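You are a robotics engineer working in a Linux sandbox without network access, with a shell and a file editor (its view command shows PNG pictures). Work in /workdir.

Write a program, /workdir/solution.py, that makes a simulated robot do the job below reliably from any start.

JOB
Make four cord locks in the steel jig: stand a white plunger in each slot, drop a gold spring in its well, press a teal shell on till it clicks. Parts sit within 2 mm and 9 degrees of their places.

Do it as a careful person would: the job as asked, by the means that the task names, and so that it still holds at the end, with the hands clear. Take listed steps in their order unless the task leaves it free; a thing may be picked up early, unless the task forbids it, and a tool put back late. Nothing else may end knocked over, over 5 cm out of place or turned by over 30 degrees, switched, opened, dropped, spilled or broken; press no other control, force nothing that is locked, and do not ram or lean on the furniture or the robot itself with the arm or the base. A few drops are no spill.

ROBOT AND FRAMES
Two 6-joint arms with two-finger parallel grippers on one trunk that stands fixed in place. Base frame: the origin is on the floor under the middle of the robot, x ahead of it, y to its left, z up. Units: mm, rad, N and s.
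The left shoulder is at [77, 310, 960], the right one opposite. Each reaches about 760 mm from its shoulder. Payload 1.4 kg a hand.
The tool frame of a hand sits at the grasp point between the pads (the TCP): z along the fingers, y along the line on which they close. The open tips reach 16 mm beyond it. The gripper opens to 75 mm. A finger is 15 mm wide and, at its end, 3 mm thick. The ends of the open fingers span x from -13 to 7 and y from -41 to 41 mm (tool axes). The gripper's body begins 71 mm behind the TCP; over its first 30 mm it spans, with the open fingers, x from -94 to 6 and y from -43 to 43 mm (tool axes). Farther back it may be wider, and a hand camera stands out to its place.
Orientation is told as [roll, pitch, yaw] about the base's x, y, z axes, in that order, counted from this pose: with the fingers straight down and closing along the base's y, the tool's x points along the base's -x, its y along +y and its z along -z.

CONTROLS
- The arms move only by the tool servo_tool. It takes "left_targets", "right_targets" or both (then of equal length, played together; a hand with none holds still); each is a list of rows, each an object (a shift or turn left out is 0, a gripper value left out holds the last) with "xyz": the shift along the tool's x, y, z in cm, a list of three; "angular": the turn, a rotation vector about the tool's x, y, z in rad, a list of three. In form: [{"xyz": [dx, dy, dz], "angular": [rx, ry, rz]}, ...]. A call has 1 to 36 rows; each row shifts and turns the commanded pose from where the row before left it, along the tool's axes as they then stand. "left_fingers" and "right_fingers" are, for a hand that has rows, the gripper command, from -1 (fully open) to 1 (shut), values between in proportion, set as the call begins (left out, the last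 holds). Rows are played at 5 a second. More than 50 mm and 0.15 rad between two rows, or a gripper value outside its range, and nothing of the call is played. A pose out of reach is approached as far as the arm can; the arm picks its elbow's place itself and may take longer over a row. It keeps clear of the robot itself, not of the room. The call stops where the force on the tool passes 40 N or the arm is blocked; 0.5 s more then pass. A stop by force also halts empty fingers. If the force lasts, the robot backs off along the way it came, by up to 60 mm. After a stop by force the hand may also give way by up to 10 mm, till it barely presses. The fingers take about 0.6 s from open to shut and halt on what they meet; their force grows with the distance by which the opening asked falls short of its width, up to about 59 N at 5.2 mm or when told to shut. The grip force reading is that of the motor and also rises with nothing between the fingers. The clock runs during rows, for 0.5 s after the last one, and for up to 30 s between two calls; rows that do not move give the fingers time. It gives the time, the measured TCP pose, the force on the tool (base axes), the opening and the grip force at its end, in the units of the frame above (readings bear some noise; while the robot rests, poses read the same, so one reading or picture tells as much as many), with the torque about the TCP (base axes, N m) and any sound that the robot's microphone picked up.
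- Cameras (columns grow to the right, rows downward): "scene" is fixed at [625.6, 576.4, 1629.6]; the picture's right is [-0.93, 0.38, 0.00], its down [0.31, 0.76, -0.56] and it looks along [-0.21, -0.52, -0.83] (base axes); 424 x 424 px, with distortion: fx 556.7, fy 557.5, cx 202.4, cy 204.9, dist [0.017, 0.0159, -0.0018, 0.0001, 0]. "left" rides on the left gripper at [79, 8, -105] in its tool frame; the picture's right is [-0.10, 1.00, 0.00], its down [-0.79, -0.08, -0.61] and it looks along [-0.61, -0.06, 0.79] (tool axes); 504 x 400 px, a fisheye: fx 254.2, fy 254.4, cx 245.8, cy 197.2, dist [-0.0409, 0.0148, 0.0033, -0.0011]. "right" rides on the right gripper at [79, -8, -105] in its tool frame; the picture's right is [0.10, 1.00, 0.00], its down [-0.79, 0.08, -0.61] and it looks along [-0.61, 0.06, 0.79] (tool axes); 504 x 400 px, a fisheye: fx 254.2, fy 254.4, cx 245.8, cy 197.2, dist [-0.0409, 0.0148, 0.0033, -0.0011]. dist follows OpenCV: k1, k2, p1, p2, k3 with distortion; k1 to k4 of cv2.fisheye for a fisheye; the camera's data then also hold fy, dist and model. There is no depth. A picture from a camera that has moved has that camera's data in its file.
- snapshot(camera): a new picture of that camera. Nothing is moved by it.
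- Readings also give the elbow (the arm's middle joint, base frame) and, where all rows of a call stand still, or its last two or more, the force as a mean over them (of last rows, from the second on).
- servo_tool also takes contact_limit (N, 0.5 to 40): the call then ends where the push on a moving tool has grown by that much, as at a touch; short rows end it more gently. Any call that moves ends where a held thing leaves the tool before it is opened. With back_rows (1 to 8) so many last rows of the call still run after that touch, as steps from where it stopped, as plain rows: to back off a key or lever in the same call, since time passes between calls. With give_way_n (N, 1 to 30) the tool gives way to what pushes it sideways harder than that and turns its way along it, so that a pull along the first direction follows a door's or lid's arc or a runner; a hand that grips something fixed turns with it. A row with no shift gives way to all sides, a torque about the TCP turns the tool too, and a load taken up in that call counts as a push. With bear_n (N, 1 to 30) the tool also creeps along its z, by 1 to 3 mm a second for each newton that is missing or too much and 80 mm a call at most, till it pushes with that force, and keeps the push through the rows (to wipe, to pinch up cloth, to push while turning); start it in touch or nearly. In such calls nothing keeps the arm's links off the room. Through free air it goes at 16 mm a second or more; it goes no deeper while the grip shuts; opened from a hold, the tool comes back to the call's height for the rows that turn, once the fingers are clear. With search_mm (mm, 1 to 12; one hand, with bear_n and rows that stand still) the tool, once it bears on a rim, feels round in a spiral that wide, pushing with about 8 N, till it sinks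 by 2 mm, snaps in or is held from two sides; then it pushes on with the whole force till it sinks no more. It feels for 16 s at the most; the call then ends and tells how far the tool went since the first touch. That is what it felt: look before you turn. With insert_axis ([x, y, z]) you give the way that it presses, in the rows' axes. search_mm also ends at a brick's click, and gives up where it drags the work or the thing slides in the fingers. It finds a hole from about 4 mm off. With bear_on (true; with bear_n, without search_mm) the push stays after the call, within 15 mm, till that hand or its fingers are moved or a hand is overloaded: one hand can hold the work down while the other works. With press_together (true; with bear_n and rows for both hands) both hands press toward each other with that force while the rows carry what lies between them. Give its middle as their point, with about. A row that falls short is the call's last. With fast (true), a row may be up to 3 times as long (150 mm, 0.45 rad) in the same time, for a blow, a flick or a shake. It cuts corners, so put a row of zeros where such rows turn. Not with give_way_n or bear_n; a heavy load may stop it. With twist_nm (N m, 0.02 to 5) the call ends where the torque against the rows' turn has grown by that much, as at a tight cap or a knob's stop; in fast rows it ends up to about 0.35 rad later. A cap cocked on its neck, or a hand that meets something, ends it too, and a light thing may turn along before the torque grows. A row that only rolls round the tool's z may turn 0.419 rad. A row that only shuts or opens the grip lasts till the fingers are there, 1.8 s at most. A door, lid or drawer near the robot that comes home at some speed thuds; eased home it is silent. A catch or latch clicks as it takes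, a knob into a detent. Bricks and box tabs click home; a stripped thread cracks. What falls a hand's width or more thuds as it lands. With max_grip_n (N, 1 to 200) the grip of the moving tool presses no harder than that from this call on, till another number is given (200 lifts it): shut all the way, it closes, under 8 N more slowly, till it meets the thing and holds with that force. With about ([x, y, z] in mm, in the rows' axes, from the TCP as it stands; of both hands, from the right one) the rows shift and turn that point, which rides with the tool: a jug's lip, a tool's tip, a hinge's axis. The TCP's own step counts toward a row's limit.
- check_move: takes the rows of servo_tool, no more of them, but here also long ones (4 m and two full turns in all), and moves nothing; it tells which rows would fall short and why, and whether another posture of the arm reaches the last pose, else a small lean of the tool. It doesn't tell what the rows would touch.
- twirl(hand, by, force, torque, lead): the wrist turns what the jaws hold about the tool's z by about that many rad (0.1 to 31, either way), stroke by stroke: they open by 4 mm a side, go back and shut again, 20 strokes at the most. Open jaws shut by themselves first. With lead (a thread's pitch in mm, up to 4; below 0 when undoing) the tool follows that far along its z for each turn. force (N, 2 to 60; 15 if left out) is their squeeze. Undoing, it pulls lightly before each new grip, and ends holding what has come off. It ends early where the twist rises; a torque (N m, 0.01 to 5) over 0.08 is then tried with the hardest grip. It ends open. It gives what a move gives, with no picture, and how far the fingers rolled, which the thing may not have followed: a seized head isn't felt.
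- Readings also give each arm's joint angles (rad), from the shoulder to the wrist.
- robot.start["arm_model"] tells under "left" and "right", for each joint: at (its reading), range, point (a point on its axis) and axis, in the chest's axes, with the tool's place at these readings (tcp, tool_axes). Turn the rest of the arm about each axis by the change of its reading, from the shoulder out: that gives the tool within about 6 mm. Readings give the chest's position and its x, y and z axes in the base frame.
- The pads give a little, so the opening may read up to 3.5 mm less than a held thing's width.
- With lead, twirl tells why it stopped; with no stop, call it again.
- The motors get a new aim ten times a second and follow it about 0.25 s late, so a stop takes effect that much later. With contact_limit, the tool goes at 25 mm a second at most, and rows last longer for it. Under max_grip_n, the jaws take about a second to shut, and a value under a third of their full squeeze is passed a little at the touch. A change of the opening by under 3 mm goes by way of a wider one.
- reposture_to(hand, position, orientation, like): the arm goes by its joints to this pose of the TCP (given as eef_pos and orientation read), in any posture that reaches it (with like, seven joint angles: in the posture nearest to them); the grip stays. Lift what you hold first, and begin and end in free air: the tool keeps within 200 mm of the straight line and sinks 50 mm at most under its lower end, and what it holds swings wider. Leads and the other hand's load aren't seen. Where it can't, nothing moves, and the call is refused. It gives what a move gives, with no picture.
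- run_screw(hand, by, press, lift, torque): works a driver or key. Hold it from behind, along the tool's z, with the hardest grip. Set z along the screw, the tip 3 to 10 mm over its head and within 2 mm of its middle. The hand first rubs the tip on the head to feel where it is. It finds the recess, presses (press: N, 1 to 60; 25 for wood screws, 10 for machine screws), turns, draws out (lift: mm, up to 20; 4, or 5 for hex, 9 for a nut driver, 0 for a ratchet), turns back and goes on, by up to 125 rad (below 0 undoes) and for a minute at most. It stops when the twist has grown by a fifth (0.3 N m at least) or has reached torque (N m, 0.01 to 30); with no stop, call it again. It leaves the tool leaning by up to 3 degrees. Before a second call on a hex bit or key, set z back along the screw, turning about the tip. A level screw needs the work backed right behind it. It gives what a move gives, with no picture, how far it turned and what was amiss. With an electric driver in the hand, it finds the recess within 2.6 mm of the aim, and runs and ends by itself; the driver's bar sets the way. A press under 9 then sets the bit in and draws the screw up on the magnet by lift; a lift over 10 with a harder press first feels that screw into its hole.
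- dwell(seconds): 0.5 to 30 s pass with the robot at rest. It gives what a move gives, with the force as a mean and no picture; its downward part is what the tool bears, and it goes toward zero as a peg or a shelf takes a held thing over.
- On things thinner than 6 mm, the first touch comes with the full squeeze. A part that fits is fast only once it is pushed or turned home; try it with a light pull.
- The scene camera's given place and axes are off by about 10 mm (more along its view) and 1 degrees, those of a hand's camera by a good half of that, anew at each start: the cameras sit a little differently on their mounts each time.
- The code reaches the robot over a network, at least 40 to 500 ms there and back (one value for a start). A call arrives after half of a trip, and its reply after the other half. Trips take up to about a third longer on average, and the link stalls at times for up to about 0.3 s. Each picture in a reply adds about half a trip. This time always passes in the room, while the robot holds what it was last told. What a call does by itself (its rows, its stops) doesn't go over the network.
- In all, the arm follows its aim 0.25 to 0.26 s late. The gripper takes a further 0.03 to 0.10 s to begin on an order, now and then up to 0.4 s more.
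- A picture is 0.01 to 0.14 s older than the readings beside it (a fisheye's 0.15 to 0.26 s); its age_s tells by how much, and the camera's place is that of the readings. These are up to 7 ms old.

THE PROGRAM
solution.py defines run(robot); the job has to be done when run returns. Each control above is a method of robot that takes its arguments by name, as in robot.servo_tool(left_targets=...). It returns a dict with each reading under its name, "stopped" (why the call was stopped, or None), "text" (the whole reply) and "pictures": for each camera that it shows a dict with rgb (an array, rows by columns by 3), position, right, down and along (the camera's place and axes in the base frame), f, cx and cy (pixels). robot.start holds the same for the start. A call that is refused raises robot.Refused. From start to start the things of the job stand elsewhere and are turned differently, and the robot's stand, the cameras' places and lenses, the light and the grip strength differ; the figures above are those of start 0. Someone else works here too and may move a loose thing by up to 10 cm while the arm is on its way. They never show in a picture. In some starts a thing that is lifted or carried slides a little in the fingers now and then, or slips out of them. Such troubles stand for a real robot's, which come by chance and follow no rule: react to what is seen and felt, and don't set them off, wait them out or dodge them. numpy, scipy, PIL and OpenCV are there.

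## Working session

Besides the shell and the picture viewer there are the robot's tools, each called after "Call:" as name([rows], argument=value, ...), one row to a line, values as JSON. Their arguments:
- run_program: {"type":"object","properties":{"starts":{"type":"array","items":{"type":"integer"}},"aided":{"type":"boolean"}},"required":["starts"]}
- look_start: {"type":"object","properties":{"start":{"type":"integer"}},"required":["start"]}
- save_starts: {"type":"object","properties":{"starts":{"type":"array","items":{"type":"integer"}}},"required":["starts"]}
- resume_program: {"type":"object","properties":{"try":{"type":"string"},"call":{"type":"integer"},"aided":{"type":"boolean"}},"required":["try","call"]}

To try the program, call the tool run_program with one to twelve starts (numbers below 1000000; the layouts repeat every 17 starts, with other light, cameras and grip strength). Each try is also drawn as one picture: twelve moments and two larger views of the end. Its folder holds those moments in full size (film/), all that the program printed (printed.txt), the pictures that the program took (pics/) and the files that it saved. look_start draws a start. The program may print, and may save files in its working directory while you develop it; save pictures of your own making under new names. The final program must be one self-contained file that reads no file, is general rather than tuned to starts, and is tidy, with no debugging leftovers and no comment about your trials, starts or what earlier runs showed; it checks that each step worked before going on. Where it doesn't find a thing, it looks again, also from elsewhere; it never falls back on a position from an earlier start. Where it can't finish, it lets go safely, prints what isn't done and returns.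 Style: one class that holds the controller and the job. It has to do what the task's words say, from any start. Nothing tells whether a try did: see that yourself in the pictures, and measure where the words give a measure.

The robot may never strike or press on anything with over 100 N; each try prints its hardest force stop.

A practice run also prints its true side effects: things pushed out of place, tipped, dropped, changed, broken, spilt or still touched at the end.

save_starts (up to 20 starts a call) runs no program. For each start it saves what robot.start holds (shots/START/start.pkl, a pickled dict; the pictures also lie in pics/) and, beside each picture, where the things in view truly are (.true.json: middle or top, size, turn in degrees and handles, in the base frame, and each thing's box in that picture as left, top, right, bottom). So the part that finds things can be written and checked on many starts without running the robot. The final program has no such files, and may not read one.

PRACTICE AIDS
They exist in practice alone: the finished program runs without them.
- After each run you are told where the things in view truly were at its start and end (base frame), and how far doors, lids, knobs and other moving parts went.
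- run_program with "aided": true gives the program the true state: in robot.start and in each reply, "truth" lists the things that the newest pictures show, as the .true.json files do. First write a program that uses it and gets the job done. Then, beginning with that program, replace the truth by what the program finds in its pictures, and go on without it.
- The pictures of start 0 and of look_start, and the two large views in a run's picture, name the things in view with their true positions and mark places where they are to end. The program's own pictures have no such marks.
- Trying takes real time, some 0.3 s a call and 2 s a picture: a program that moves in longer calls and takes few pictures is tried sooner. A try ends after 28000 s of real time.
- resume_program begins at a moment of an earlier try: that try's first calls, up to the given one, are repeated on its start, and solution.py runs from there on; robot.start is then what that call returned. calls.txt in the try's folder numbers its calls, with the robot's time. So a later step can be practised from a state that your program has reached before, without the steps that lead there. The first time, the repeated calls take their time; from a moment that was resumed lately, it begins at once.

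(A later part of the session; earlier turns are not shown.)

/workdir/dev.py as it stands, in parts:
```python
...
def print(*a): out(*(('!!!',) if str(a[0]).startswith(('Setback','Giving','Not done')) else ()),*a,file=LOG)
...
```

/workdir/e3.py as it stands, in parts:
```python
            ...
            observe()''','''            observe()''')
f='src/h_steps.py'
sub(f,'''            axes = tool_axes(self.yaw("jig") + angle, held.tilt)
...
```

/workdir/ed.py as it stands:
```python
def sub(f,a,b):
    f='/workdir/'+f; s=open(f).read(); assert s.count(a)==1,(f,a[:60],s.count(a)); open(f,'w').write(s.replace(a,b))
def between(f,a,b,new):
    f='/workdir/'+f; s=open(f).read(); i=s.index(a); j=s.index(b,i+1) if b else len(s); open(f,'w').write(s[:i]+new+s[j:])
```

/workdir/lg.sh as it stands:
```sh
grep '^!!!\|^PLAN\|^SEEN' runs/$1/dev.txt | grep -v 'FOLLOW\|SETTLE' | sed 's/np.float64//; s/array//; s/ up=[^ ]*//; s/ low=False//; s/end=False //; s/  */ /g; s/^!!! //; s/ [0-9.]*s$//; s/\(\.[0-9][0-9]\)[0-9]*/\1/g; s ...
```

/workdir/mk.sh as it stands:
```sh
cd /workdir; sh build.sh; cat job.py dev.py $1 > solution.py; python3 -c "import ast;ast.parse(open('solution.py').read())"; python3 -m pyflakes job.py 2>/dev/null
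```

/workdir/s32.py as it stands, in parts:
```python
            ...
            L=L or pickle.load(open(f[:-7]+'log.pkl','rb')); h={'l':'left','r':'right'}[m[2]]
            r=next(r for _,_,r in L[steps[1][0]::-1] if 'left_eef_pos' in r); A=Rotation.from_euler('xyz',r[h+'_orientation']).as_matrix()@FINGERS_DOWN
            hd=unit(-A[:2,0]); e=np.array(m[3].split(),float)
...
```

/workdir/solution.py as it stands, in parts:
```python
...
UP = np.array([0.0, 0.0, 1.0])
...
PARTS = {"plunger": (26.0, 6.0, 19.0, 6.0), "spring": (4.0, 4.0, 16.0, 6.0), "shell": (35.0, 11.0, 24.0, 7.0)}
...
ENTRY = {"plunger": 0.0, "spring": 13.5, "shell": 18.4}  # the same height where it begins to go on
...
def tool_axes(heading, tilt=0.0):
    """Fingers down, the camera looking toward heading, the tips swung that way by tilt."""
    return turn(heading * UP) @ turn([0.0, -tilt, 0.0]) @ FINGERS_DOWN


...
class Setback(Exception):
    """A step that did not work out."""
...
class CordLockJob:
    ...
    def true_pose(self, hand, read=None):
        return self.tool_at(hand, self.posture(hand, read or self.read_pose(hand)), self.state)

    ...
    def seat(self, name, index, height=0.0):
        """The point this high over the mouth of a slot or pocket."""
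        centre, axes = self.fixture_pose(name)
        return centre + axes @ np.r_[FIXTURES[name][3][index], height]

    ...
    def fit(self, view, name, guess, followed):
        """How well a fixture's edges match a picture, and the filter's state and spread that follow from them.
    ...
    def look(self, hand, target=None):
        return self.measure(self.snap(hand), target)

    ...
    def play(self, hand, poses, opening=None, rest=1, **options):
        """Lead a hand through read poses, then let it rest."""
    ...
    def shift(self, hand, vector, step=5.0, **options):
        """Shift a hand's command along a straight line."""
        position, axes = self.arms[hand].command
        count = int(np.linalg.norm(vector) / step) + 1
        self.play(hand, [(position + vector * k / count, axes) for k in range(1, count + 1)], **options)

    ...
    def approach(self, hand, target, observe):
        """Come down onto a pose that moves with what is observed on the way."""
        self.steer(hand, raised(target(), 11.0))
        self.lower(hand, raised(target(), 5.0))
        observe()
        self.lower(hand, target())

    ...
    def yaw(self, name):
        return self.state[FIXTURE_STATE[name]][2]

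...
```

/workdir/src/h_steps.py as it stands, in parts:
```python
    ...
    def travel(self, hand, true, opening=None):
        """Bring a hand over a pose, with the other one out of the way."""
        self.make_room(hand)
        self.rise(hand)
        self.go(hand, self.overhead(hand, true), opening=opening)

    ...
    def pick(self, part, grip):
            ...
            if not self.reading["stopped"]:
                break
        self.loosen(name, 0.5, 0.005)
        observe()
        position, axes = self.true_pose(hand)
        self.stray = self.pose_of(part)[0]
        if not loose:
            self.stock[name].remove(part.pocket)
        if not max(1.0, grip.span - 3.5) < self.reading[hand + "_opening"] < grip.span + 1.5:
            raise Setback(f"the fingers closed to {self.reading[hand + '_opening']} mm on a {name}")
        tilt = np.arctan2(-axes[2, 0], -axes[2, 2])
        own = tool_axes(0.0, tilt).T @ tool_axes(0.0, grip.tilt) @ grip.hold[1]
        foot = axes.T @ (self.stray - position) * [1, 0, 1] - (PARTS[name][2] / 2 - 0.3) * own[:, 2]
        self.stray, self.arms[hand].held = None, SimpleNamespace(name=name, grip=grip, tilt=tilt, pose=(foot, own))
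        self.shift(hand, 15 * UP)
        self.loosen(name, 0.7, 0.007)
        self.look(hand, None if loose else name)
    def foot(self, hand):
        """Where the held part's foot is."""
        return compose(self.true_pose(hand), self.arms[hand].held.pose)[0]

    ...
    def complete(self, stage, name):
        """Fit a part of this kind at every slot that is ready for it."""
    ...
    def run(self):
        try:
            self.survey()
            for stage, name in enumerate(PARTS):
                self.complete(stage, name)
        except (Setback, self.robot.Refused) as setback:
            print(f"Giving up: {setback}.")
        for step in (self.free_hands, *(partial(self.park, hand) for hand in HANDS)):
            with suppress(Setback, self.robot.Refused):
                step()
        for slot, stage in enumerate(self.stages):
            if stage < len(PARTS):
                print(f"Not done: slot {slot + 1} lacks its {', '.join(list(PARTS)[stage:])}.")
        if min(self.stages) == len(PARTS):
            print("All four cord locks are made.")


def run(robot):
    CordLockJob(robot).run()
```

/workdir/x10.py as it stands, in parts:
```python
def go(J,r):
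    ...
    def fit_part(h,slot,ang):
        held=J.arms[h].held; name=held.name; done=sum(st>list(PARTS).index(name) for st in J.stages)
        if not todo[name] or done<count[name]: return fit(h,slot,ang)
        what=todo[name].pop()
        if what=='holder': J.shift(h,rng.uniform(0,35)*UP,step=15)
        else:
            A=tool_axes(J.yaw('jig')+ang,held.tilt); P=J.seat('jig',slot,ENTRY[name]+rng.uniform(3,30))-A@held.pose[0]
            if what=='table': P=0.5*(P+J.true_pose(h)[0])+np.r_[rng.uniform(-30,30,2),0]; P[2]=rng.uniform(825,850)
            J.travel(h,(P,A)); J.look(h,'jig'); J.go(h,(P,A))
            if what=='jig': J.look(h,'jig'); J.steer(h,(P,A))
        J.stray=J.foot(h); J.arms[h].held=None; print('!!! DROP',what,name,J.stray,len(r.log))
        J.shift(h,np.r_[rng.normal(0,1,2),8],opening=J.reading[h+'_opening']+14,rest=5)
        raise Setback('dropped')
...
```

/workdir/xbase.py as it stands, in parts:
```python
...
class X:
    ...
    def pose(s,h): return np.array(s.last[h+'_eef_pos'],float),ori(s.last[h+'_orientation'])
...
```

```bash
cd /workdir && python3 - <<'E'
from ed import *
sub('src/h_steps.py','''        except (Setback, self.robot.Refused) as setback:
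            print(f"Giving up: {setback}.")
''','''        except Exception as error:  # whatever it is, the hands must still let go and draw off
            print(f"Giving up: {error}.")
''')
E
cat > x11.py <<'E'
def go(J,r):
    rng=np.random.default_rng(int(abs(r.start['left_eef_pos'][0])*10)); fit=J.fit_part; play=J.play; complete=J.complete
    todo={n:[str(rng.choice(['holder','table','jig','table']))] for n in PARTS}; todo['shell'].append('near'); count={n:int(rng.integers(0,3)) for n in PARTS}
    def play2(*a,**k):
        if len(r.log)>1500: raise KeyError('cap')
        return play(*a,**k)
    def complete2(*a):
        try: complete(*a)
        except Exception: print('!!!',traceback.format_exc()); raise
    def fit_part(h,slot,ang):
        held=J.arms[h].held; name=held.name; done=sum(st>list(PARTS).index(name) for st in J.stages)
        if not todo[name] or done<count[name]: return fit(h,slot,ang)
        what=todo[name].pop(); count[name]=done+1
        if what=='holder': J.shift(h,rng.uniform(0,35)*UP,step=15)
        else:
            A=tool_axes(J.yaw('jig')+ang,held.tilt); P=lambda d=rng.uniform(3,30) if what!='near' else rng.uniform(0,6): J.seat('jig',slot,ENTRY[name]+d)-A@held.pose[0]
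            if what=='table':
                Q=0.5*(P()+J.true_pose(h)[0])+np.r_[rng.uniform(-30,30,2),0]; Q[2]=rng.uniform(825,860); J.travel(h,(Q,A)); J.go(h,(Q,A))
            else:
                J.travel(h,(P(),A)); J.look(h,'jig'); J.go(h,(P()+15*UP,A)); J.look(h,'jig'); J.approach(h,lambda:(P(),A),lambda:J.look(h,'jig'))
        J.stray=J.foot(h); J.arms[h].held=None; print('!!! DROP',what,name,J.stray,len(r.log))
        J.shift(h,np.r_[rng.normal(0,1,2),8],opening=J.reading[h+'_opening']+14,rest=5)
        raise Setback('dropped')
    J.fit_part=fit_part; J.play=play2; J.complete=complete2; J.run()
E
sh mk.sh x11.py; grep -c . solution.py
```

```text
1460
```

Call:
run_program(starts=[101,103,104,105,106,107,109,110,111,113,114,115], aided=true)

```text
start 101: the program ran to its end; ended at 1067 s after 829 calls; force stops 0; side effects: none; picture: runs/023_start101/film.png
truly, at the start (base frame, mm): steel jig middle [515.0, -10.0, 750.0], turned -90.0 degrees; white plunger middle [392.0, 215.0, 762.0], turned -113.0 degrees; white plunger middle [369.0, 160.0, 762.0], turned -113.0 degrees; white plunger middle [437.0, 197.0, 762.0], turned -113.0 degrees; white plunger middle [414.0, 141.0, 762.0], turned -113.0 degrees; teal shell middle [484.0, -205.0, 763.0], turned -66.0 degrees; teal shell middle [509.0, -260.0, 763.0], turned -66.0 degrees; teal shell middle [527.0, -185.0, 763.0], turned -66.0 degrees; teal shell middle [552.0, -240.0, 763.0], turned -66.0 degrees; finished teal lock middle [395.0, -170.0, 746.0], turned -78.0 degrees; shell holder middle [518.0, -223.0, 749.0], turned -66.0 degrees; narrow yellow prong middle [368.0, 563.0, 745.0], turned -94.0 degrees; spring holder middle [395.0, 9.0, 749.0], turned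 -69.0 degrees; plunger holder middle [403.0, 178.0, 749.0], turned -113.0 degrees; lid middle [660.0, 50.0, 799.0], turned 98.0 degrees; lidded box for finished locks middle [660.0, 50.0, 770.0], turned 98.0 degrees
truly, at the end (base frame, mm): steel jig middle [515.0, -10.0, 750.0], turned -90.0 degrees; white plunger middle [515.0, 13.0, 765.0], turned 90.0 degrees; white plunger middle [515.0, -33.0, 765.0], turned -91.0 degrees; gold spring middle [515.0, -79.0, 771.0], turned 146.0 degrees; white plunger middle [515.0, 59.0, 765.0], turned 90.0 degrees; white plunger middle [515.0, -79.0, 765.0], turned -90.0 degrees; teal shell middle [515.0, -33.0, 773.0], turned 88.0 degrees; teal shell middle [515.0, 59.0, 773.0], turned 90.0 degrees; teal shell middle [515.0, -79.0, 773.0], turned -91.0 degrees; teal shell middle [515.0, 13.0, 773.0], turned 90.0 degrees; plunger holder middle [401.0, 179.0, 749.0], turned -114.0 degrees; finished teal lock middle [395.0, -170.0, 746.0], turned -78.0 degrees; shell holder middle [518.0, -223.0, 749.0], turned -65.0 degrees
END stages [3, 3, 3, 3] calls 830

start 103: the program ran to its end; ended at 1009 s after 715 calls; force stops 0; side effects: none; picture: runs/023_start103/film.png
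truly, at the start (base frame, mm): steel jig middle [415.0, 40.0, 750.0], turned -90.0 degrees; white plunger middle [277.0, 245.0, 762.0], turned -84.0 degrees; white plunger middle [283.0, 186.0, 762.0], turned -84.0 degrees; white plunger middle [324.0, 251.0, 762.0], turned -84.0 degrees; white plunger middle [331.0, 191.0, 762.0], turned -84.0 degrees; teal shell middle [447.0, -119.0, 763.0], turned -93.0 degrees; teal shell middle [444.0, -179.0, 763.0], turned -93.0 degrees; teal shell middle [495.0, -122.0, 763.0], turned -93.0 degrees; teal shell middle [492.0, -181.0, 763.0], turned -93.0 degrees; plunger holder middle [304.0, 218.0, 749.0], turned -84.0 degrees; spring holder middle [361.0, 9.0, 749.0], turned -89.0 degrees; lid middle [560.0, 100.0, 799.0], turned 98.0 degrees; lidded box for finished locks middle [560.0, 100.0, 770.0], turned 98.0 degrees; finished teal lock middle [295.0, -120.0, 746.0], turned -78.0 degrees; shell holder middle [470.0, -150.0, 749.0], turned -93.0 degrees
truly, at the end (base frame, mm): steel jig middle [415.0, 40.0, 750.0], turned -90.0 degrees; white plunger middle [415.0, 17.0, 765.0], turned -91.0 degrees; white plunger middle [415.0, 109.0, 765.0], turned -90.0 degrees; gold spring middle [387.0, 17.0, 742.0], turned 32.0 degrees; white plunger middle [415.0, -29.0, 765.0], turned -90.0 degrees; white plunger middle [415.0, 63.0, 765.0], turned -90.0 degrees; teal shell middle [447.0, -119.0, 763.0], turned -93.0 degrees; teal shell middle [415.0, 63.0, 773.0], turned -91.0 degrees; teal shell middle [415.0, 109.0, 773.0], turned -90.0 degrees; teal shell middle [415.0, -29.0, 773.0], turned -91.0 degrees; plunger holder middle [304.0, 218.0, 749.0], turned -84.0 degrees; finished teal lock middle [295.0, -120.0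, 746.0], turned -78.0 degrees; clear bag of shells middle [647.0, 408.0, 752.0]
END stages [3, 1, 3, 3] calls 716

start 104: the program ran to its end; ended at 1327 s after 888 calls; force stops 0; side effects: none; picture: runs/023_start104/film.png
truly, at the start (base frame, mm): steel jig middle [415.0, -10.0, 750.0], turned -90.0 degrees; white plunger middle [352.0, 188.0, 762.0], turned -85.0 degrees; white plunger middle [358.0, 129.0, 762.0], turned -85.0 degrees; white plunger middle [400.0, 193.0, 762.0], turned -85.0 degrees; white plunger middle [406.0, 133.0, 762.0], turned -85.0 degrees; teal shell middle [405.0, -207.0, 763.0], turned -73.0 degrees; teal shell middle [423.0, -265.0, 763.0], turned -73.0 degrees; teal shell middle [451.0, -193.0, 763.0], turned -73.0 degrees; teal shell middle [469.0, -251.0, 763.0], turned -73.0 degrees; spring holder middle [328.0, 15.0, 749.0], turned -64.0 degrees; finished teal lock middle [295.0, -170.0, 746.0], turned -78.0 degrees; shell holder middle [437.0, -229.0, 749.0], turned -73.0 degrees; plunger holder middle [379.0, 161.0, 749.0], turned -85.0 degrees; lid middle [560.0, 50.0, 799.0], turned 98.0 degrees; lidded box for finished locks middle [560.0, 50.0, 770.0], turned 98.0 degrees; ink pad middle [620.0, -250.0, 748.0], turned 90.0 degrees
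truly, at the end (base frame, mm): steel jig middle [415.0, -10.0, 750.0], turned -90.0 degrees; white plunger middle [416.0, -79.0, 765.0], turned -90.0 degrees; teal shell middle [415.0, -33.0, 773.0], turned -91.0 degrees; teal shell middle [415.0, 59.0, 773.0], turned 89.0 degrees; teal shell middle [418.0, -79.0, 773.0], turned -90.0 degrees; teal shell middle [415.0, 13.0, 773.0], turned -89.0 degrees; shell holder middle [436.0, -229.0, 749.0], turned -73.0 degrees; finished teal lock middle [295.0, -170.0, 746.0], turned -78.0 degrees; plunger holder middle [377.0, 160.0, 749.0], turned -84.0 degrees; clear bag of shells middle [647.0, 358.0, 752.0]
END stages [3, 3, 3, 3] calls 889

start 105: the program ran to its end; ended at 1232 s after 901 calls; force stops 0; side effects: none; picture: runs/023_start105/film.png
truly, at the start (base frame, mm): steel jig middle [365.0, 40.0, 750.0], turned -90.0 degrees; white plunger middle [283.0, 287.0, 762.0], turned -110.0 degrees; white plunger middle [262.0, 231.0, 762.0], turned -110.0 degrees; white plunger middle [328.0, 270.0, 762.0], turned -110.0 degrees; white plunger middle [307.0, 214.0, 762.0], turned -110.0 degrees; teal shell middle [367.0, -103.0, 763.0], turned -97.0 degrees; teal shell middle [360.0, -162.0, 763.0], turned -97.0 degrees; teal shell middle [415.0, -108.0, 763.0], turned -97.0 degrees; teal shell middle [408.0, -168.0, 763.0], turned -97.0 degrees; shell holder middle [388.0, -135.0, 749.0], turned -97.0 degrees; spring holder middle [306.0, -68.0, 749.0], turned -92.0 degrees; finished teal lock middle [245.0, -120.0, 746.0], turned -78.0 degrees; ink pad middle [570.0, -200.0, 748.0], turned 90.0 degrees; plunger holder middle [295.0, 251.0, 749.0], turned -110.0 degrees; lid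 middle [510.0, 100.0, 799.0], turned 98.0 degrees; lidded box for finished locks middle [510.0, 100.0, 770.0], turned 98.0 degrees
truly, at the end (base frame, mm): steel jig middle [365.0, 40.0, 750.0], turned -90.0 degrees; white plunger middle [365.0, 63.0, 765.0], turned 90.0 degrees; white plunger middle [365.0, 17.0, 765.0], turned 90.0 degrees; white plunger middle [365.0, -29.0, 765.0], turned -90.0 degrees; gold spring middle [306.0, -87.0, 760.0], turned -137.0 degrees; white plunger middle [344.0, 75.0, 770.0], turned 89.0 degrees; teal shell middle [367.0, -103.0, 763.0], turned -97.0 degrees; teal shell middle [365.0, 17.0, 773.0], turned 90.0 degrees; teal shell middle [365.0, -29.0, 773.0], turned -89.0 degrees; teal shell middle [365.0, 63.0, 773.0], turned -90.0 degrees; narrow yellow prong middle [218.0, 613.0, 745.0], turned -94.0 degrees; plunger holder middle [294.0, 251.0, 749.0], turned -110.0 degrees; finished teal lock middle [245.0, -120.0, 746.0], turned -78.0 degrees; shell holder middle [388.0, -135.0, 749.0], turned -97.0 degrees; clear bag of shells middle [597.0, 408.0, 752.0]
END stages [3, 3, 3, 0] calls 902

start 106: the program ran to its end; ended at 857 s after 720 calls; force stops 0; side effects: none; picture: runs/023_start106/film.png
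truly, at the start (base frame, mm): steel jig middle [248.0, 255.0, 750.0], turned -88.0 degrees; white plunger middle [346.0, 287.0, 762.0], turned -89.0 degrees; white plunger middle [347.0, 227.0, 762.0], turned -89.0 degrees; white plunger middle [394.0, 288.0, 762.0], turned -89.0 degrees; white plunger middle [395.0, 228.0, 762.0], turned -89.0 degrees; teal shell middle [365.0, -39.0, 763.0], turned -79.0 degrees; teal shell middle [377.0, -98.0, 763.0], turned -79.0 degrees; teal shell middle [412.0, -30.0, 763.0], turned -79.0 degrees; teal shell middle [424.0, -89.0, 763.0], turned -79.0 degrees; plunger holder middle [370.0, 258.0, 749.0], turned -89.0 degrees; finished teal lock middle [245.0, -120.0, 746.0], turned -78.0 degrees; spring holder middle [325.0, 114.0, 749.0], turned -92.0 degrees; shell holder middle [395.0, -64.0, 749.0], turned -79.0 degrees; lid middle [510.0, 100.0, 799.0], turned 98.0 degrees; lidded box for finished locks middle [510.0, 100.0, 770.0], turned 98.0 degrees; clear bag of shells middle [597.0, 408.0, 752.0]
truly, at the end (base frame, mm): steel jig middle [248.0, 255.0, 750.0], turned -88.0 degrees; white plunger middle [250.0, 232.0, 765.0], turned 92.0 degrees; teal shell middle [247.0, 278.0, 773.0], turned 92.0 degrees; teal shell middle [252.0, 232.0, 773.0], turned -88.0 degrees; teal shell middle [245.0, 324.0, 773.0], turned 92.0 degrees; teal shell middle [251.0, 186.0, 773.0], turned -88.0 degrees; narrow yellow prong middle [218.0, 613.0, 745.0], turned -94.0 degrees; plunger holder middle [370.0, 257.0, 749.0], turned -89.0 degrees; clear bag of shells middle [597.0, 408.0, 752.0]; finished teal lock middle [245.0, -120.0, 746.0], turned -78.0 degrees; spring holder middle [325.0, 114.0, 749.0], turned -92.0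 degrees
END stages [3, 3, 3, 3] calls 721

start 107: the program ran to its end; ended at 1007 s after 691 calls; force stops 0; side effects: none; picture: runs/023_start107/film.png
truly, at the start (base frame, mm): steel jig middle [494.0, 48.0, 750.0], turned -81.0 degrees; white plunger middle [355.0, 243.0, 762.0], turned -88.0 degrees; white plunger middle [357.0, 183.0, 762.0], turned -88.0 degrees; white plunger middle [403.0, 245.0, 762.0], turned -88.0 degrees; white plunger middle [405.0, 185.0, 762.0], turned -88.0 degrees; teal shell middle [499.0, -145.0, 763.0], turned -56.0 degrees; teal shell middle [532.0, -195.0, 763.0], turned -56.0 degrees; teal shell middle [538.0, -118.0, 763.0], turned -56.0 degrees; teal shell middle [572.0, -168.0, 763.0], turned -56.0 degrees; spring holder middle [411.0, 71.0, 749.0], turned -105.0 degrees; plunger holder middle [380.0, 214.0, 749.0], turned -88.0 degrees; finished teal lock middle [395.0, -120.0, 746.0], turned -78.0 degrees; shell holder middle [535.0, -156.0, 749.0], turned -56.0 degrees; lid middle [660.0, 100.0, 799.0], turned 98.0 degrees; lidded box for finished locks middle [660.0, 100.0, 770.0], turned 98.0 degrees
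truly, at the end (base frame, mm): steel jig middle [494.0, 48.0, 750.0], turned -81.0 degrees; white plunger middle [491.0, 70.0, 765.0], turned -81.0 degrees; white plunger middle [505.0, -20.0, 765.0], turned -82.0 degrees; white plunger middle [498.0, 25.0, 765.0], turned -81.0 degrees; teal shell middle [483.0, 116.0, 773.0], turned -81.0 degrees; teal shell middle [505.0, -20.0, 773.0], turned 98.0 degrees; teal shell middle [498.0, 25.0, 773.0], turned 100.0 degrees; teal shell middle [491.0, 70.0, 773.0], turned 99.0 degrees; plunger holder middle [377.0, 214.0, 749.0], turned -88.0 degrees; finished teal lock middle [395.0, -120.0, 746.0], turned -78.0 degrees
END stages [3, 3, 3, 3] calls 692

start 109: the program ran to its end; ended at 1284 s after 944 calls; force stops 0; side effects: none; picture: runs/023_start109/film.png
truly, at the start (base frame, mm): steel jig middle [365.0, 40.0, 750.0], turned -90.0 degrees; white plunger middle [295.0, 239.0, 762.0], turned -62.0 degrees; white plunger middle [323.0, 186.0, 762.0], turned -62.0 degrees; white plunger middle [338.0, 262.0, 762.0], turned -62.0 degrees; white plunger middle [366.0, 208.0, 762.0], turned -62.0 degrees; teal shell middle [328.0, -160.0, 763.0], turned -77.0 degrees; teal shell middle [341.0, -218.0, 763.0], turned -77.0 degrees; teal shell middle [375.0, -149.0, 763.0], turned -77.0 degrees; teal shell middle [388.0, -208.0, 763.0], turned -77.0 degrees; spring holder middle [274.0, 59.0, 749.0], turned -92.0 degrees; plunger holder middle [331.0, 224.0, 749.0], turned -62.0 degrees; shell holder middle [358.0, -184.0, 749.0], turned -77.0 degrees; finished teal lock middle [245.0, -120.0, 746.0], turned -78.0 degrees; lid middle [510.0, 100.0, 799.0], turned 98.0 degrees;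 lidded box for finished locks middle [510.0, 100.0, 770.0], turned 98.0 degrees; ink pad middle [570.0, -200.0, 748.0], turned 90.0 degrees
truly, at the end (base frame, mm): steel jig middle [365.0, 40.0, 750.0], turned -90.0 degrees; white plunger middle [365.0, -29.0, 765.0], turned -90.0 degrees; white plunger middle [365.0, 17.0, 765.0], turned -90.0 degrees; gold spring middle [365.0, 17.0, 771.0], turned 157.0 degrees; white plunger middle [370.0, 115.0, 770.0], turned -91.0 degrees; white plunger middle [365.0, 63.0, 765.0], turned -91.0 degrees; teal shell middle [365.0, -29.0, 773.0], turned -90.0 degrees; teal shell middle [365.0, 63.0, 773.0], turned -91.0 degrees; teal shell middle [365.0, 17.0, 773.0], turned 90.0 degrees; teal shell middle [388.0, -208.0, 763.0], turned -77.0 degrees; plunger holder middle [330.0, 224.0, 749.0], turned -62.0 degrees; shell holder middle [358.0, -184.0, 749.0], turned -77.0 degrees; clear bag of shells middle [597.0, 408.0, 752.0]; finished teal lock middle [245.0, -120.0, 746.0], turned -78.0 degrees
END stages [3, 3, 3, 0] calls 945

start 110: the program ran to its end; ended at 1274 s after 997 calls; force stops 1, the hardest at 40 N; side effects: none; picture: runs/023_start110/film.png
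truly, at the start (base frame, mm): steel jig middle [465.0, -60.0, 750.0], turned -90.0 degrees; white plunger middle [391.0, 158.0, 762.0], turned -84.0 degrees; white plunger middle [397.0, 98.0, 762.0], turned -84.0 degrees; white plunger middle [439.0, 163.0, 762.0], turned -84.0 degrees; white plunger middle [445.0, 104.0, 762.0], turned -84.0 degrees; teal shell middle [475.0, -217.0, 763.0], turned -93.0 degrees; teal shell middle [472.0, -277.0, 763.0], turned -93.0 degrees; teal shell middle [523.0, -219.0, 763.0], turned -93.0 degrees; teal shell middle [520.0, -279.0, 763.0], turned -93.0 degrees; spring holder middle [340.0, -28.0, 749.0], turned -121.0 degrees; finished teal lock middle [345.0, -220.0, 746.0], turned -78.0 degrees; plunger holder middle [418.0, 131.0, 749.0], turned -84.0 degrees; shell holder middle [497.0, -248.0, 749.0], turned -93.0 degrees; lid middle [610.0, 0.0, 799.0], turned 98.0 degrees; lidded box for finished locks middle [610.0, 0.0, 770.0], turned 98.0 degrees; ink pad middle [670.0, -300.0, 748.0], turned 90.0 degrees
truly, at the end (base frame, mm): steel jig middle [465.0, -60.0, 750.0], turned -90.0 degrees; white plunger middle [465.0, -37.0, 765.0], turned -90.0 degrees; white plunger middle [465.0, -83.0, 765.0], turned -90.0 degrees; white plunger middle [465.0, 9.0, 765.0], turned -90.0 degrees; white plunger middle [465.0, -129.0, 765.0], turned 90.0 degrees; teal shell middle [465.0, 9.0, 773.0], turned -89.0 degrees; teal shell middle [465.0, -129.0, 773.0], turned 90.0 degrees; teal shell middle [465.0, -83.0, 773.0], turned -90.0 degrees; teal shell middle [465.0, -37.0, 773.0], turned -90.0 degrees; finished teal lock middle [345.0, -220.0, 746.0], turned -78.0 degrees; shell holder middle [497.0, -248.0, 749.0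], turned -93.0 degrees; plunger holder middle [418.0, 131.0, 749.0], turned -84.0 degrees
END stages [3, 3, 3, 3] calls 998

start 111: the program ran to its end; ended at 1139 s after 850 calls; force stops 0; side effects: none; picture: runs/023_start111/film.png
truly, at the start (base frame, mm): steel jig middle [365.0, 40.0, 750.0], turned -90.0 degrees; white plunger middle [240.0, 231.0, 762.0], turned -96.0 degrees; white plunger middle [235.0, 171.0, 762.0], turned -96.0 degrees; white plunger middle [288.0, 226.0, 762.0], turned -96.0 degrees; white plunger middle [282.0, 166.0, 762.0], turned -96.0 degrees; teal shell middle [338.0, -139.0, 763.0], turned -107.0 degrees; teal shell middle [320.0, -196.0, 763.0], turned -107.0 degrees; teal shell middle [384.0, -154.0, 763.0], turned -107.0 degrees; teal shell middle [366.0, -211.0, 763.0], turned -107.0 degrees; shell holder middle [352.0, -175.0, 749.0], turned -107.0 degrees; finished teal lock middle [245.0, -120.0, 746.0], turned -78.0 degrees; spring holder middle [282.0, 50.0, 749.0], turned -76.0 degrees; plunger holder middle [261.0, 199.0, 749.0], turned -96.0 degrees; lid middle [510.0, 100.0, 799.0], turned 98.0 degrees; lidded box for finished locks middle [510.0, 100.0, 770.0], turned 98.0 degrees; ink pad middle [570.0, -200.0, 748.0], turned 90.0 degrees
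truly, at the end (base frame, mm): steel jig middle [365.0, 40.0, 750.0], turned -90.0 degrees; white plunger middle [365.0, 17.0, 765.0], turned -90.0 degrees; white plunger middle [365.0, 109.0, 765.0], turned -90.0 degrees; gold spring middle [365.0, 63.0, 771.0], turned 148.0 degrees; white plunger middle [365.0, -29.0, 765.0], turned -90.0 degrees; gold spring middle [366.0, 17.0, 771.0], turned 89.0 degrees; white plunger middle [365.0, 63.0, 765.0], turned -90.0 degrees; teal shell middle [365.0, 109.0, 773.0], turned -91.0 degrees; teal shell middle [365.0, 17.0, 773.0], turned -90.0 degrees; teal shell middle [365.0, -29.0, 773.0], turned -90.0 degrees; teal shell middle [365.0, 63.0, 773.0], turned -90.0 degrees; plunger holder middle [261.0, 199.0, 749.0], turned -96.0 degrees; shell holder middle [352.0, -175.0, 749.0], turned -108.0 degrees; finished teal lock middle [245.0, -120.0, 746.0], turned -78.0 degrees; clear bag of shells middle [597.0, 408.0, 752.0]
END stages [3, 3, 3, 3] calls 851

start 113: the program ran to its end; ended at 1136 s after 971 calls; force stops 0; side effects: none; picture: runs/023_start113/film.png
truly, at the start (base frame, mm): steel jig middle [515.0, -60.0, 750.0], turned -90.0 degrees; white plunger middle [453.0, 138.0, 762.0], turned -72.0 degrees; white plunger middle [472.0, 81.0, 762.0], turned -72.0 degrees; white plunger middle [499.0, 153.0, 762.0], turned -72.0 degrees; white plunger middle [518.0, 96.0, 762.0], turned -72.0 degrees; teal shell middle [558.0, -228.0, 763.0], turned -111.0 degrees; teal shell middle [537.0, -284.0, 763.0], turned -111.0 degrees; teal shell middle [603.0, -245.0, 763.0], turned -111.0 degrees; teal shell middle [582.0, -301.0, 763.0], turned -111.0 degrees; narrow yellow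 prong middle [368.0, 513.0, 745.0], turned -94.0 degrees; finished teal lock middle [395.0, -220.0, 746.0], turned -78.0 degrees; spring holder middle [426.0, -114.0, 749.0], turned -108.0 degrees; shell holder middle [570.0, -264.0, 749.0], turned -111.0 degrees; plunger holder middle [485.0, 117.0, 749.0], turned -72.0 degrees; lid middle [660.0, 0.0, 799.0], turned 98.0 degrees
truly, at the end (base frame, mm): steel jig middle [515.0, -60.0, 750.0], turned -90.0 degrees; white plunger middle [515.0, -129.0, 765.0], turned 90.0 degrees; gold spring middle [516.0, 9.0, 771.0], turned 85.0 degrees; white plunger middle [515.0, -83.0, 765.0], turned -90.0 degrees; gold spring middle [515.0, -38.0, 771.0], turned 148.0 degrees; white plunger middle [515.0, 9.0, 765.0], turned -90.0 degrees; gold spring middle [516.0, -82.0, 771.0], turned -123.0 degrees; white plunger middle [515.0, -37.0, 765.0], turned -90.0 degrees; teal shell middle [515.0, -83.0, 773.0], turned 91.0 degrees; teal shell middle [515.0, -129.0, 773.0], turned -89.0 degrees; teal shell middle [515.0, 9.0, 773.0], turned -89.0 degrees; teal shell middle [515.0, -37.0, 773.0], turned -89.0 degrees; narrow yellow prong middle [368.0, 513.0, 745.0], turned -94.0 degrees; finished teal lock middle [395.0, -220.0, 746.0], turned -78.0 degrees; shell holder middle [570.0, -264.0, 749.0], turned -111.0 degrees; spring holder middle [428.0, -119.0, 749.0], turned -107.0 degrees
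END stages [3, 3, 3, 3] calls 972

start 114: the program ran to its end; ended at 1279 s after 802 calls; force stops 0; side effects: none; picture: runs/023_start114/film.png
truly, at the start (base frame, mm): steel jig middle [415.0, 90.0, 750.0], turned -90.0 degrees; white plunger middle [320.0, 319.0, 762.0], turned -106.0 degrees; white plunger middle [304.0, 261.0, 762.0], turned -106.0 degrees; white plunger middle [366.0, 306.0, 762.0], turned -106.0 degrees; white plunger middle [350.0, 248.0, 762.0], turned -106.0 degrees; teal shell middle [447.0, -99.0, 763.0], turned -79.0 degrees; teal shell middle [459.0, -157.0, 763.0], turned -79.0 degrees; teal shell middle [494.0, -89.0, 763.0], turned -79.0 degrees; teal shell middle [506.0, -148.0, 763.0], turned -79.0 degrees; finished teal lock middle [295.0, -70.0, 746.0], turned -78.0 degrees; shell holder middle [477.0, -123.0, 749.0], turned -79.0 degrees; spring holder middle [342.0, 117.0, 749.0], turned -79.0 degrees; plunger holder middle [335.0, 283.0, 749.0], turned -106.0 degrees; lid middle [560.0, 150.0, 799.0], turned 98.0 degrees; lidded box for finished locks middle [560.0, 150.0, 770.0], turned 98.0 degrees; ink pad middle [620.0, -150.0, 748.0], turned 90.0 degrees
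truly, at the end (base frame, mm): steel jig middle [415.0, 90.0, 750.0], turned -90.0 degrees; white plunger middle [415.0, 21.0, 765.0], turned 90.0 degrees; teal shell middle [415.0, 159.0, 773.0], turned -89.0 degrees; teal shell middle [415.0, 67.0, 773.0], turned -90.0 degrees; teal shell middle [415.0, 113.0, 773.0], turned -91.0 degrees; teal shell middle [415.0, 21.0, 773.0], turned -91.0 degrees; plunger holder middle [335.0, 283.0, 749.0], turned -106.0 degrees; spring holder middle [342.0, 118.0, 749.0], turned -79.0 degrees; clear bag of shells middle [647.0, 458.0, 752.0]
END stages [3, 3, 3, 3] calls 803

start 115: the program ran to its end; ended at 1180 s after 830 calls; force stops 1, the hardest at 40 N; side effects: none; picture: runs/023_start115/film.png
truly, at the start (base frame, mm): steel jig middle [249.0, 287.0, 750.0], turned -101.0 degrees; white plunger middle [355.0, 230.0, 762.0], turned -96.0 degrees; white plunger middle [349.0, 170.0, 762.0], turned -96.0 degrees; gold spring middle [245.0, 70.0, 760.0], turned -179.0 degrees; white plunger middle [403.0, 225.0, 762.0], turned -96.0 degrees; gold spring middle [258.0, 37.0, 760.0], turned -109.0 degrees; white plunger middle [396.0, 165.0, 762.0], turned -96.0 degrees; gold spring middle [271.0, 3.0, 760.0], turned -39.0 degrees; teal shell middle [319.0, -100.0, 763.0], turned -64.0 degrees; teal shell middle [345.0, -154.0, 763.0], turned -64.0 degrees; teal shell middle [362.0, -79.0, 763.0], turned -64.0 degrees; teal shell middle [388.0, -133.0, 763.0], turned -64.0 degrees; spring holder middle [252.0, 54.0, 749.0], turned -69.0 degrees; plunger holder middle [376.0, 198.0, 749.0], turned -96.0 degrees; finished teal lock middle [245.0, -120.0, 746.0], turned -78.0 degrees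; shell holder middle [354.0, -117.0, 749.0], turned -64.0 degrees
truly, at the end (base frame, mm): steel jig middle [249.0, 287.0, 750.0], turned -101.0 degrees; white plunger middle [234.0, 220.0, 765.0], turned -101.0 degrees; teal shell middle [244.0, 265.0, 773.0], turned -101.0 degrees; teal shell middle [232.0, 220.0, 773.0], turned -101.0 degrees; teal shell middle [263.0, 355.0, 773.0], turned 79.0 degrees; teal shell middle [254.0, 309.0, 773.0], turned 79.0 degrees; narrow yellow prong middle [218.0, 613.0, 745.0], turned -94.0 degrees; plunger holder middle [378.0, 197.0, 749.0], turned -97.0 degrees; clear bag of shells middle [597.0, 408.0, 752.0]; finished teal lock middle [245.0, -120.0, 746.0], turned -78.0 degrees; shell holder middle [354.0, -117.0, 749.0], turned -64.0 degrees; cord lock shell middle [657.0, 455.0, 743.0], turned 31.0 degrees; cord lock shell middle [654.0, 513.0, 743.0], turned 48.0 degrees; cord lock shell middle [663.0, 490.0, 743.0], turned 175.0 degrees
END stages [3, 3, 3, 3] calls 831
```

```bash
cd /workdir; for s in 104 106 115; do echo "== $s"; sh lg.sh 023_start$s | grep -A40 'PLAN shell' | head -24; done
```

```text
== 104
PLAN shell 2 right tilt=0.26 op=22 cost=0.05 slot 0 3.14
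PLAN shell 0 right tilt=0.17 op=22 cost=0.03 slot 2 3.14
PLAN shell 3 right tilt=0.17 op=22 cost=0.03 slot 3 3.14
DROP near shell [406.26 -77.64 781.06] 680
Setback: dropped.
INSPECT shell [406. -78. 781.] 100 [684, 688, 692, 696] score 1.18 [411.7 -78.4 774.9] ang [-90. 15. 1.] tilt 16 TRUE [([411, -79, 774], 90, 13)]
TAMP False
PLAN shell None left end=True tilt=0.26 op=39 cost=1.08 slot None (([261.39, 117.95, 767.99]), (-0.99))
INSPECT shell [261. 120. 741.] 100 [763, 767, 771, 775] score 1.28 [271. 122. 754.8] ang [-141. 3. 14.] tilt 15 TRUE [([271, 121, 752], 34, 0)]
PLAN shell None left tilt=0.17 op=22 cost=0.09 slot 1 0
PLAN shell 1 right tilt=0.17 op=22 cost=0.03 slot 3 3.14
DROP jig shell [407.46 -77.77 800.17] 852
Setback: dropped.
INSPECT shell [407. -78. 800.] 100 [856, 860, 864, 868] score 1.06 [419.1 -78. 774.5] ang [-89. -11. -17.] tilt 20 TRUE [([419, -79, 774], -90, 13)]
TAMP True
ADOPTED [3, 3, 3, 3] {'plunger': [], 'spring': [], 'shell': []}
== 106
PLAN shell 3 right tilt=0.26 op=22 cost=0.04 slot 0 0
PLAN shell 2 left tilt=0.26 op=22 cost=0.03 slot 1 3.14
DROP near shell [247.27 227.22 783.25] 493
Setback: dropped.
INSPECT shell [247. 227. 783.] 100 [497, 501, 505, 509] score 1.07 [253. 232.2 772.1] ang [-92. -9. -7.] tilt 11 TRUE [([253, 231, 775], -88, 13)]
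TAMP True
ADOPTED [3, 3, 2, 2] {'plunger': [], 'spring': [], 'shell': [0, 1]}
PLAN shell 0 left tilt=0.17 op=22 cost=0.01 slot 2 3.14
DROP holder shell [359.26 -45.25 786.93] 547
Setback: dropped.
INSPECT shell [359. -45. 787.] 100 [551, 555, 559, 563] score 1.41 [364.8 -30.8 764. ] ang [ 45. 86. -152.] tilt 94 TRUE [([364, -31, 764], -107, 90)]
PLAN shell None right end=True tilt=-0.58 op=46 low=True cost=1.48 slot None (([369.92, 144.85, 760.59]), (0.47))
INSPECT shell [381. 152. 745.] 100 [606, 610, 614, 618] score 1.11 [381.3 156. 753.5] ang [117. -5. -13.] tilt 15 TRUE [([381, 155, 752], 118, 0)]
PLAN shell None left tilt=0.17 op=22 cost=0.09 slot 2 3.14
PLAN shell 1 left tilt=0.17 op=22 cost=0.01 slot 3 0
== 115
PLAN shell 2 left tilt=0.35 op=22 cost=0.07 slot 0 3.14
DROP near shell [218.34 223.61 786.14] 593
Setback: dropped.
INSPECT shell [218. 224. 786.] 100 [597, 601, 605, 609] score 1.24 [232.8 220.6 774.3] ang [-101. 14. 6.] tilt 15 TRUE [([232, 220, 775], -101, 12)]
TAMP True
ADOPTED [3, 2, 2, 2] {'plunger': [], 'spring': [], 'shell': [0, 1, 3]}
PLAN shell 3 left tilt=0.35 op=22 cost=0.07 slot 3 0
Setback: a pose is out of the left arm's reach.
INSPECT shell [319. 370. 742.] 100 [681, 685, 689, 693] score 1.08 [341.5 363.1 752.3] ang [ 3. 5. -1.] tilt 5 TRUE [([342, 363, 752], 1, 0)]
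PLAN shell None left tilt=0.17 op=22 cost=0.10 slot 2 0
PLAN shell 0 left tilt=0.17 op=22 cost=0.00 slot 1 3.14
PLAN shell 1 left tilt=0.17 op=22 cost=0.00 slot 3 0
```

```bash
cd /workdir; ls; wc -l src/*; cat build.sh mk.sh lg.sh
```

```text
build.sh
cs_pl.pkl
dev.py
drops.py
e1.py
e2.py
e3.py
ed.py
errs.py
ev.py
ev2.py
final.py
find.pkl
find_old.pkl
insp.py
job.py
kin.py
lay.py
lay2.py
lay3.py
lg.sh
match.pkl
mk.sh
mont.py
o1.py
o2.py
o3.py
o4.py
o_a.txt
o_b.txt
o_c.txt
o_d.txt
off.py
pics
r20.pkl
reach.py
runs
s1.py
s10.py
s11.py
s12.py
s13.py
s14.py
s15.py
s16.py
s17.py
s18.py
s19.py
s2.py
s20.py
s21.py
s22.py
s23.py
s24.py
s25.py
s26.py
s27.py
s28.py
s29.py
s3.py
s30.py
s31.py
s32.py
s33.py
s4.py
s5.py
s6.py
s7.py
s8.py
s9.py
shells_s.pkl
shots
solution.py
src
src_bak1
src_bak2
src_bak3
src_bak4
src_bak5
start0
t1.py
t10.py
t11.py
t12.py
t13.py
t14.py
t15.py
t16.py
t17.py
t18.py
t19.py
t2.py
t20.py
t21.py
t22.py
t23.py
t24.py
t25.py
t26.py
t27.py
t28.py
t29.py
t3.py
t30.py
t31.py
t4.py
t5.py
t6.py
t7.py
t8.py
t9.py
v1.py
v2.py
v3.py
v4.py
vis.py
x1.py
x10.py
x11.py
x2.py
x3.py
x4.py
x5.py
x6.py
x7.py
x8.py
x9.py
xbase.py
xcommon.py
  236 src/a_head.py
  117 src/b_core.py
  125 src/c_vision.py
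  109 src/d_filter.py
  122 src/e_search.py
  218 src/e_z_loose.py
  127 src/f_motion.py
  128 src/g_plan.py
  364 src/h_steps.py
 1546 total
cd /workdir; cat src/[a-y]_*.py > final.py
python3 - <<'P'
s=open('final.py').read()
a='matched=set())'; assert s.count(a)==1; s=s.replace(a,'matched=set(), seen={})')
a='        gain = self.spread @ lift.T\n'; assert s.count(a)==1
s=s.replace(a,'        view.seen.setdefault(name, []).append((match, surprise)); view.raw = edges, misses(value), strength, surprise\n'+a)
open('job.py','w').write(s)
P
cd /workdir; sh build.sh; cat job.py dev.py $1 > solution.py; python3 -c "import ast;ast.parse(open('solution.py').read())"; python3 -m pyflakes job.py 2>/dev/null
grep '^!!!\|^PLAN\|^SEEN' runs/$1/dev.txt | grep -v 'FOLLOW\|SETTLE' | sed 's/np.float64//; s/array//; s/ up=[^ ]*//; s/ low=False//; s/end=False //; s/  */ /g; s/^!!! //; s/ [0-9.]*s$//; s/\(\.[0-9][0-9]\)[0-9]*/\1/g; s/\.0\b//g' | cut -c1-160 | awk '!/^SEEN/ || $4<0.45'
```

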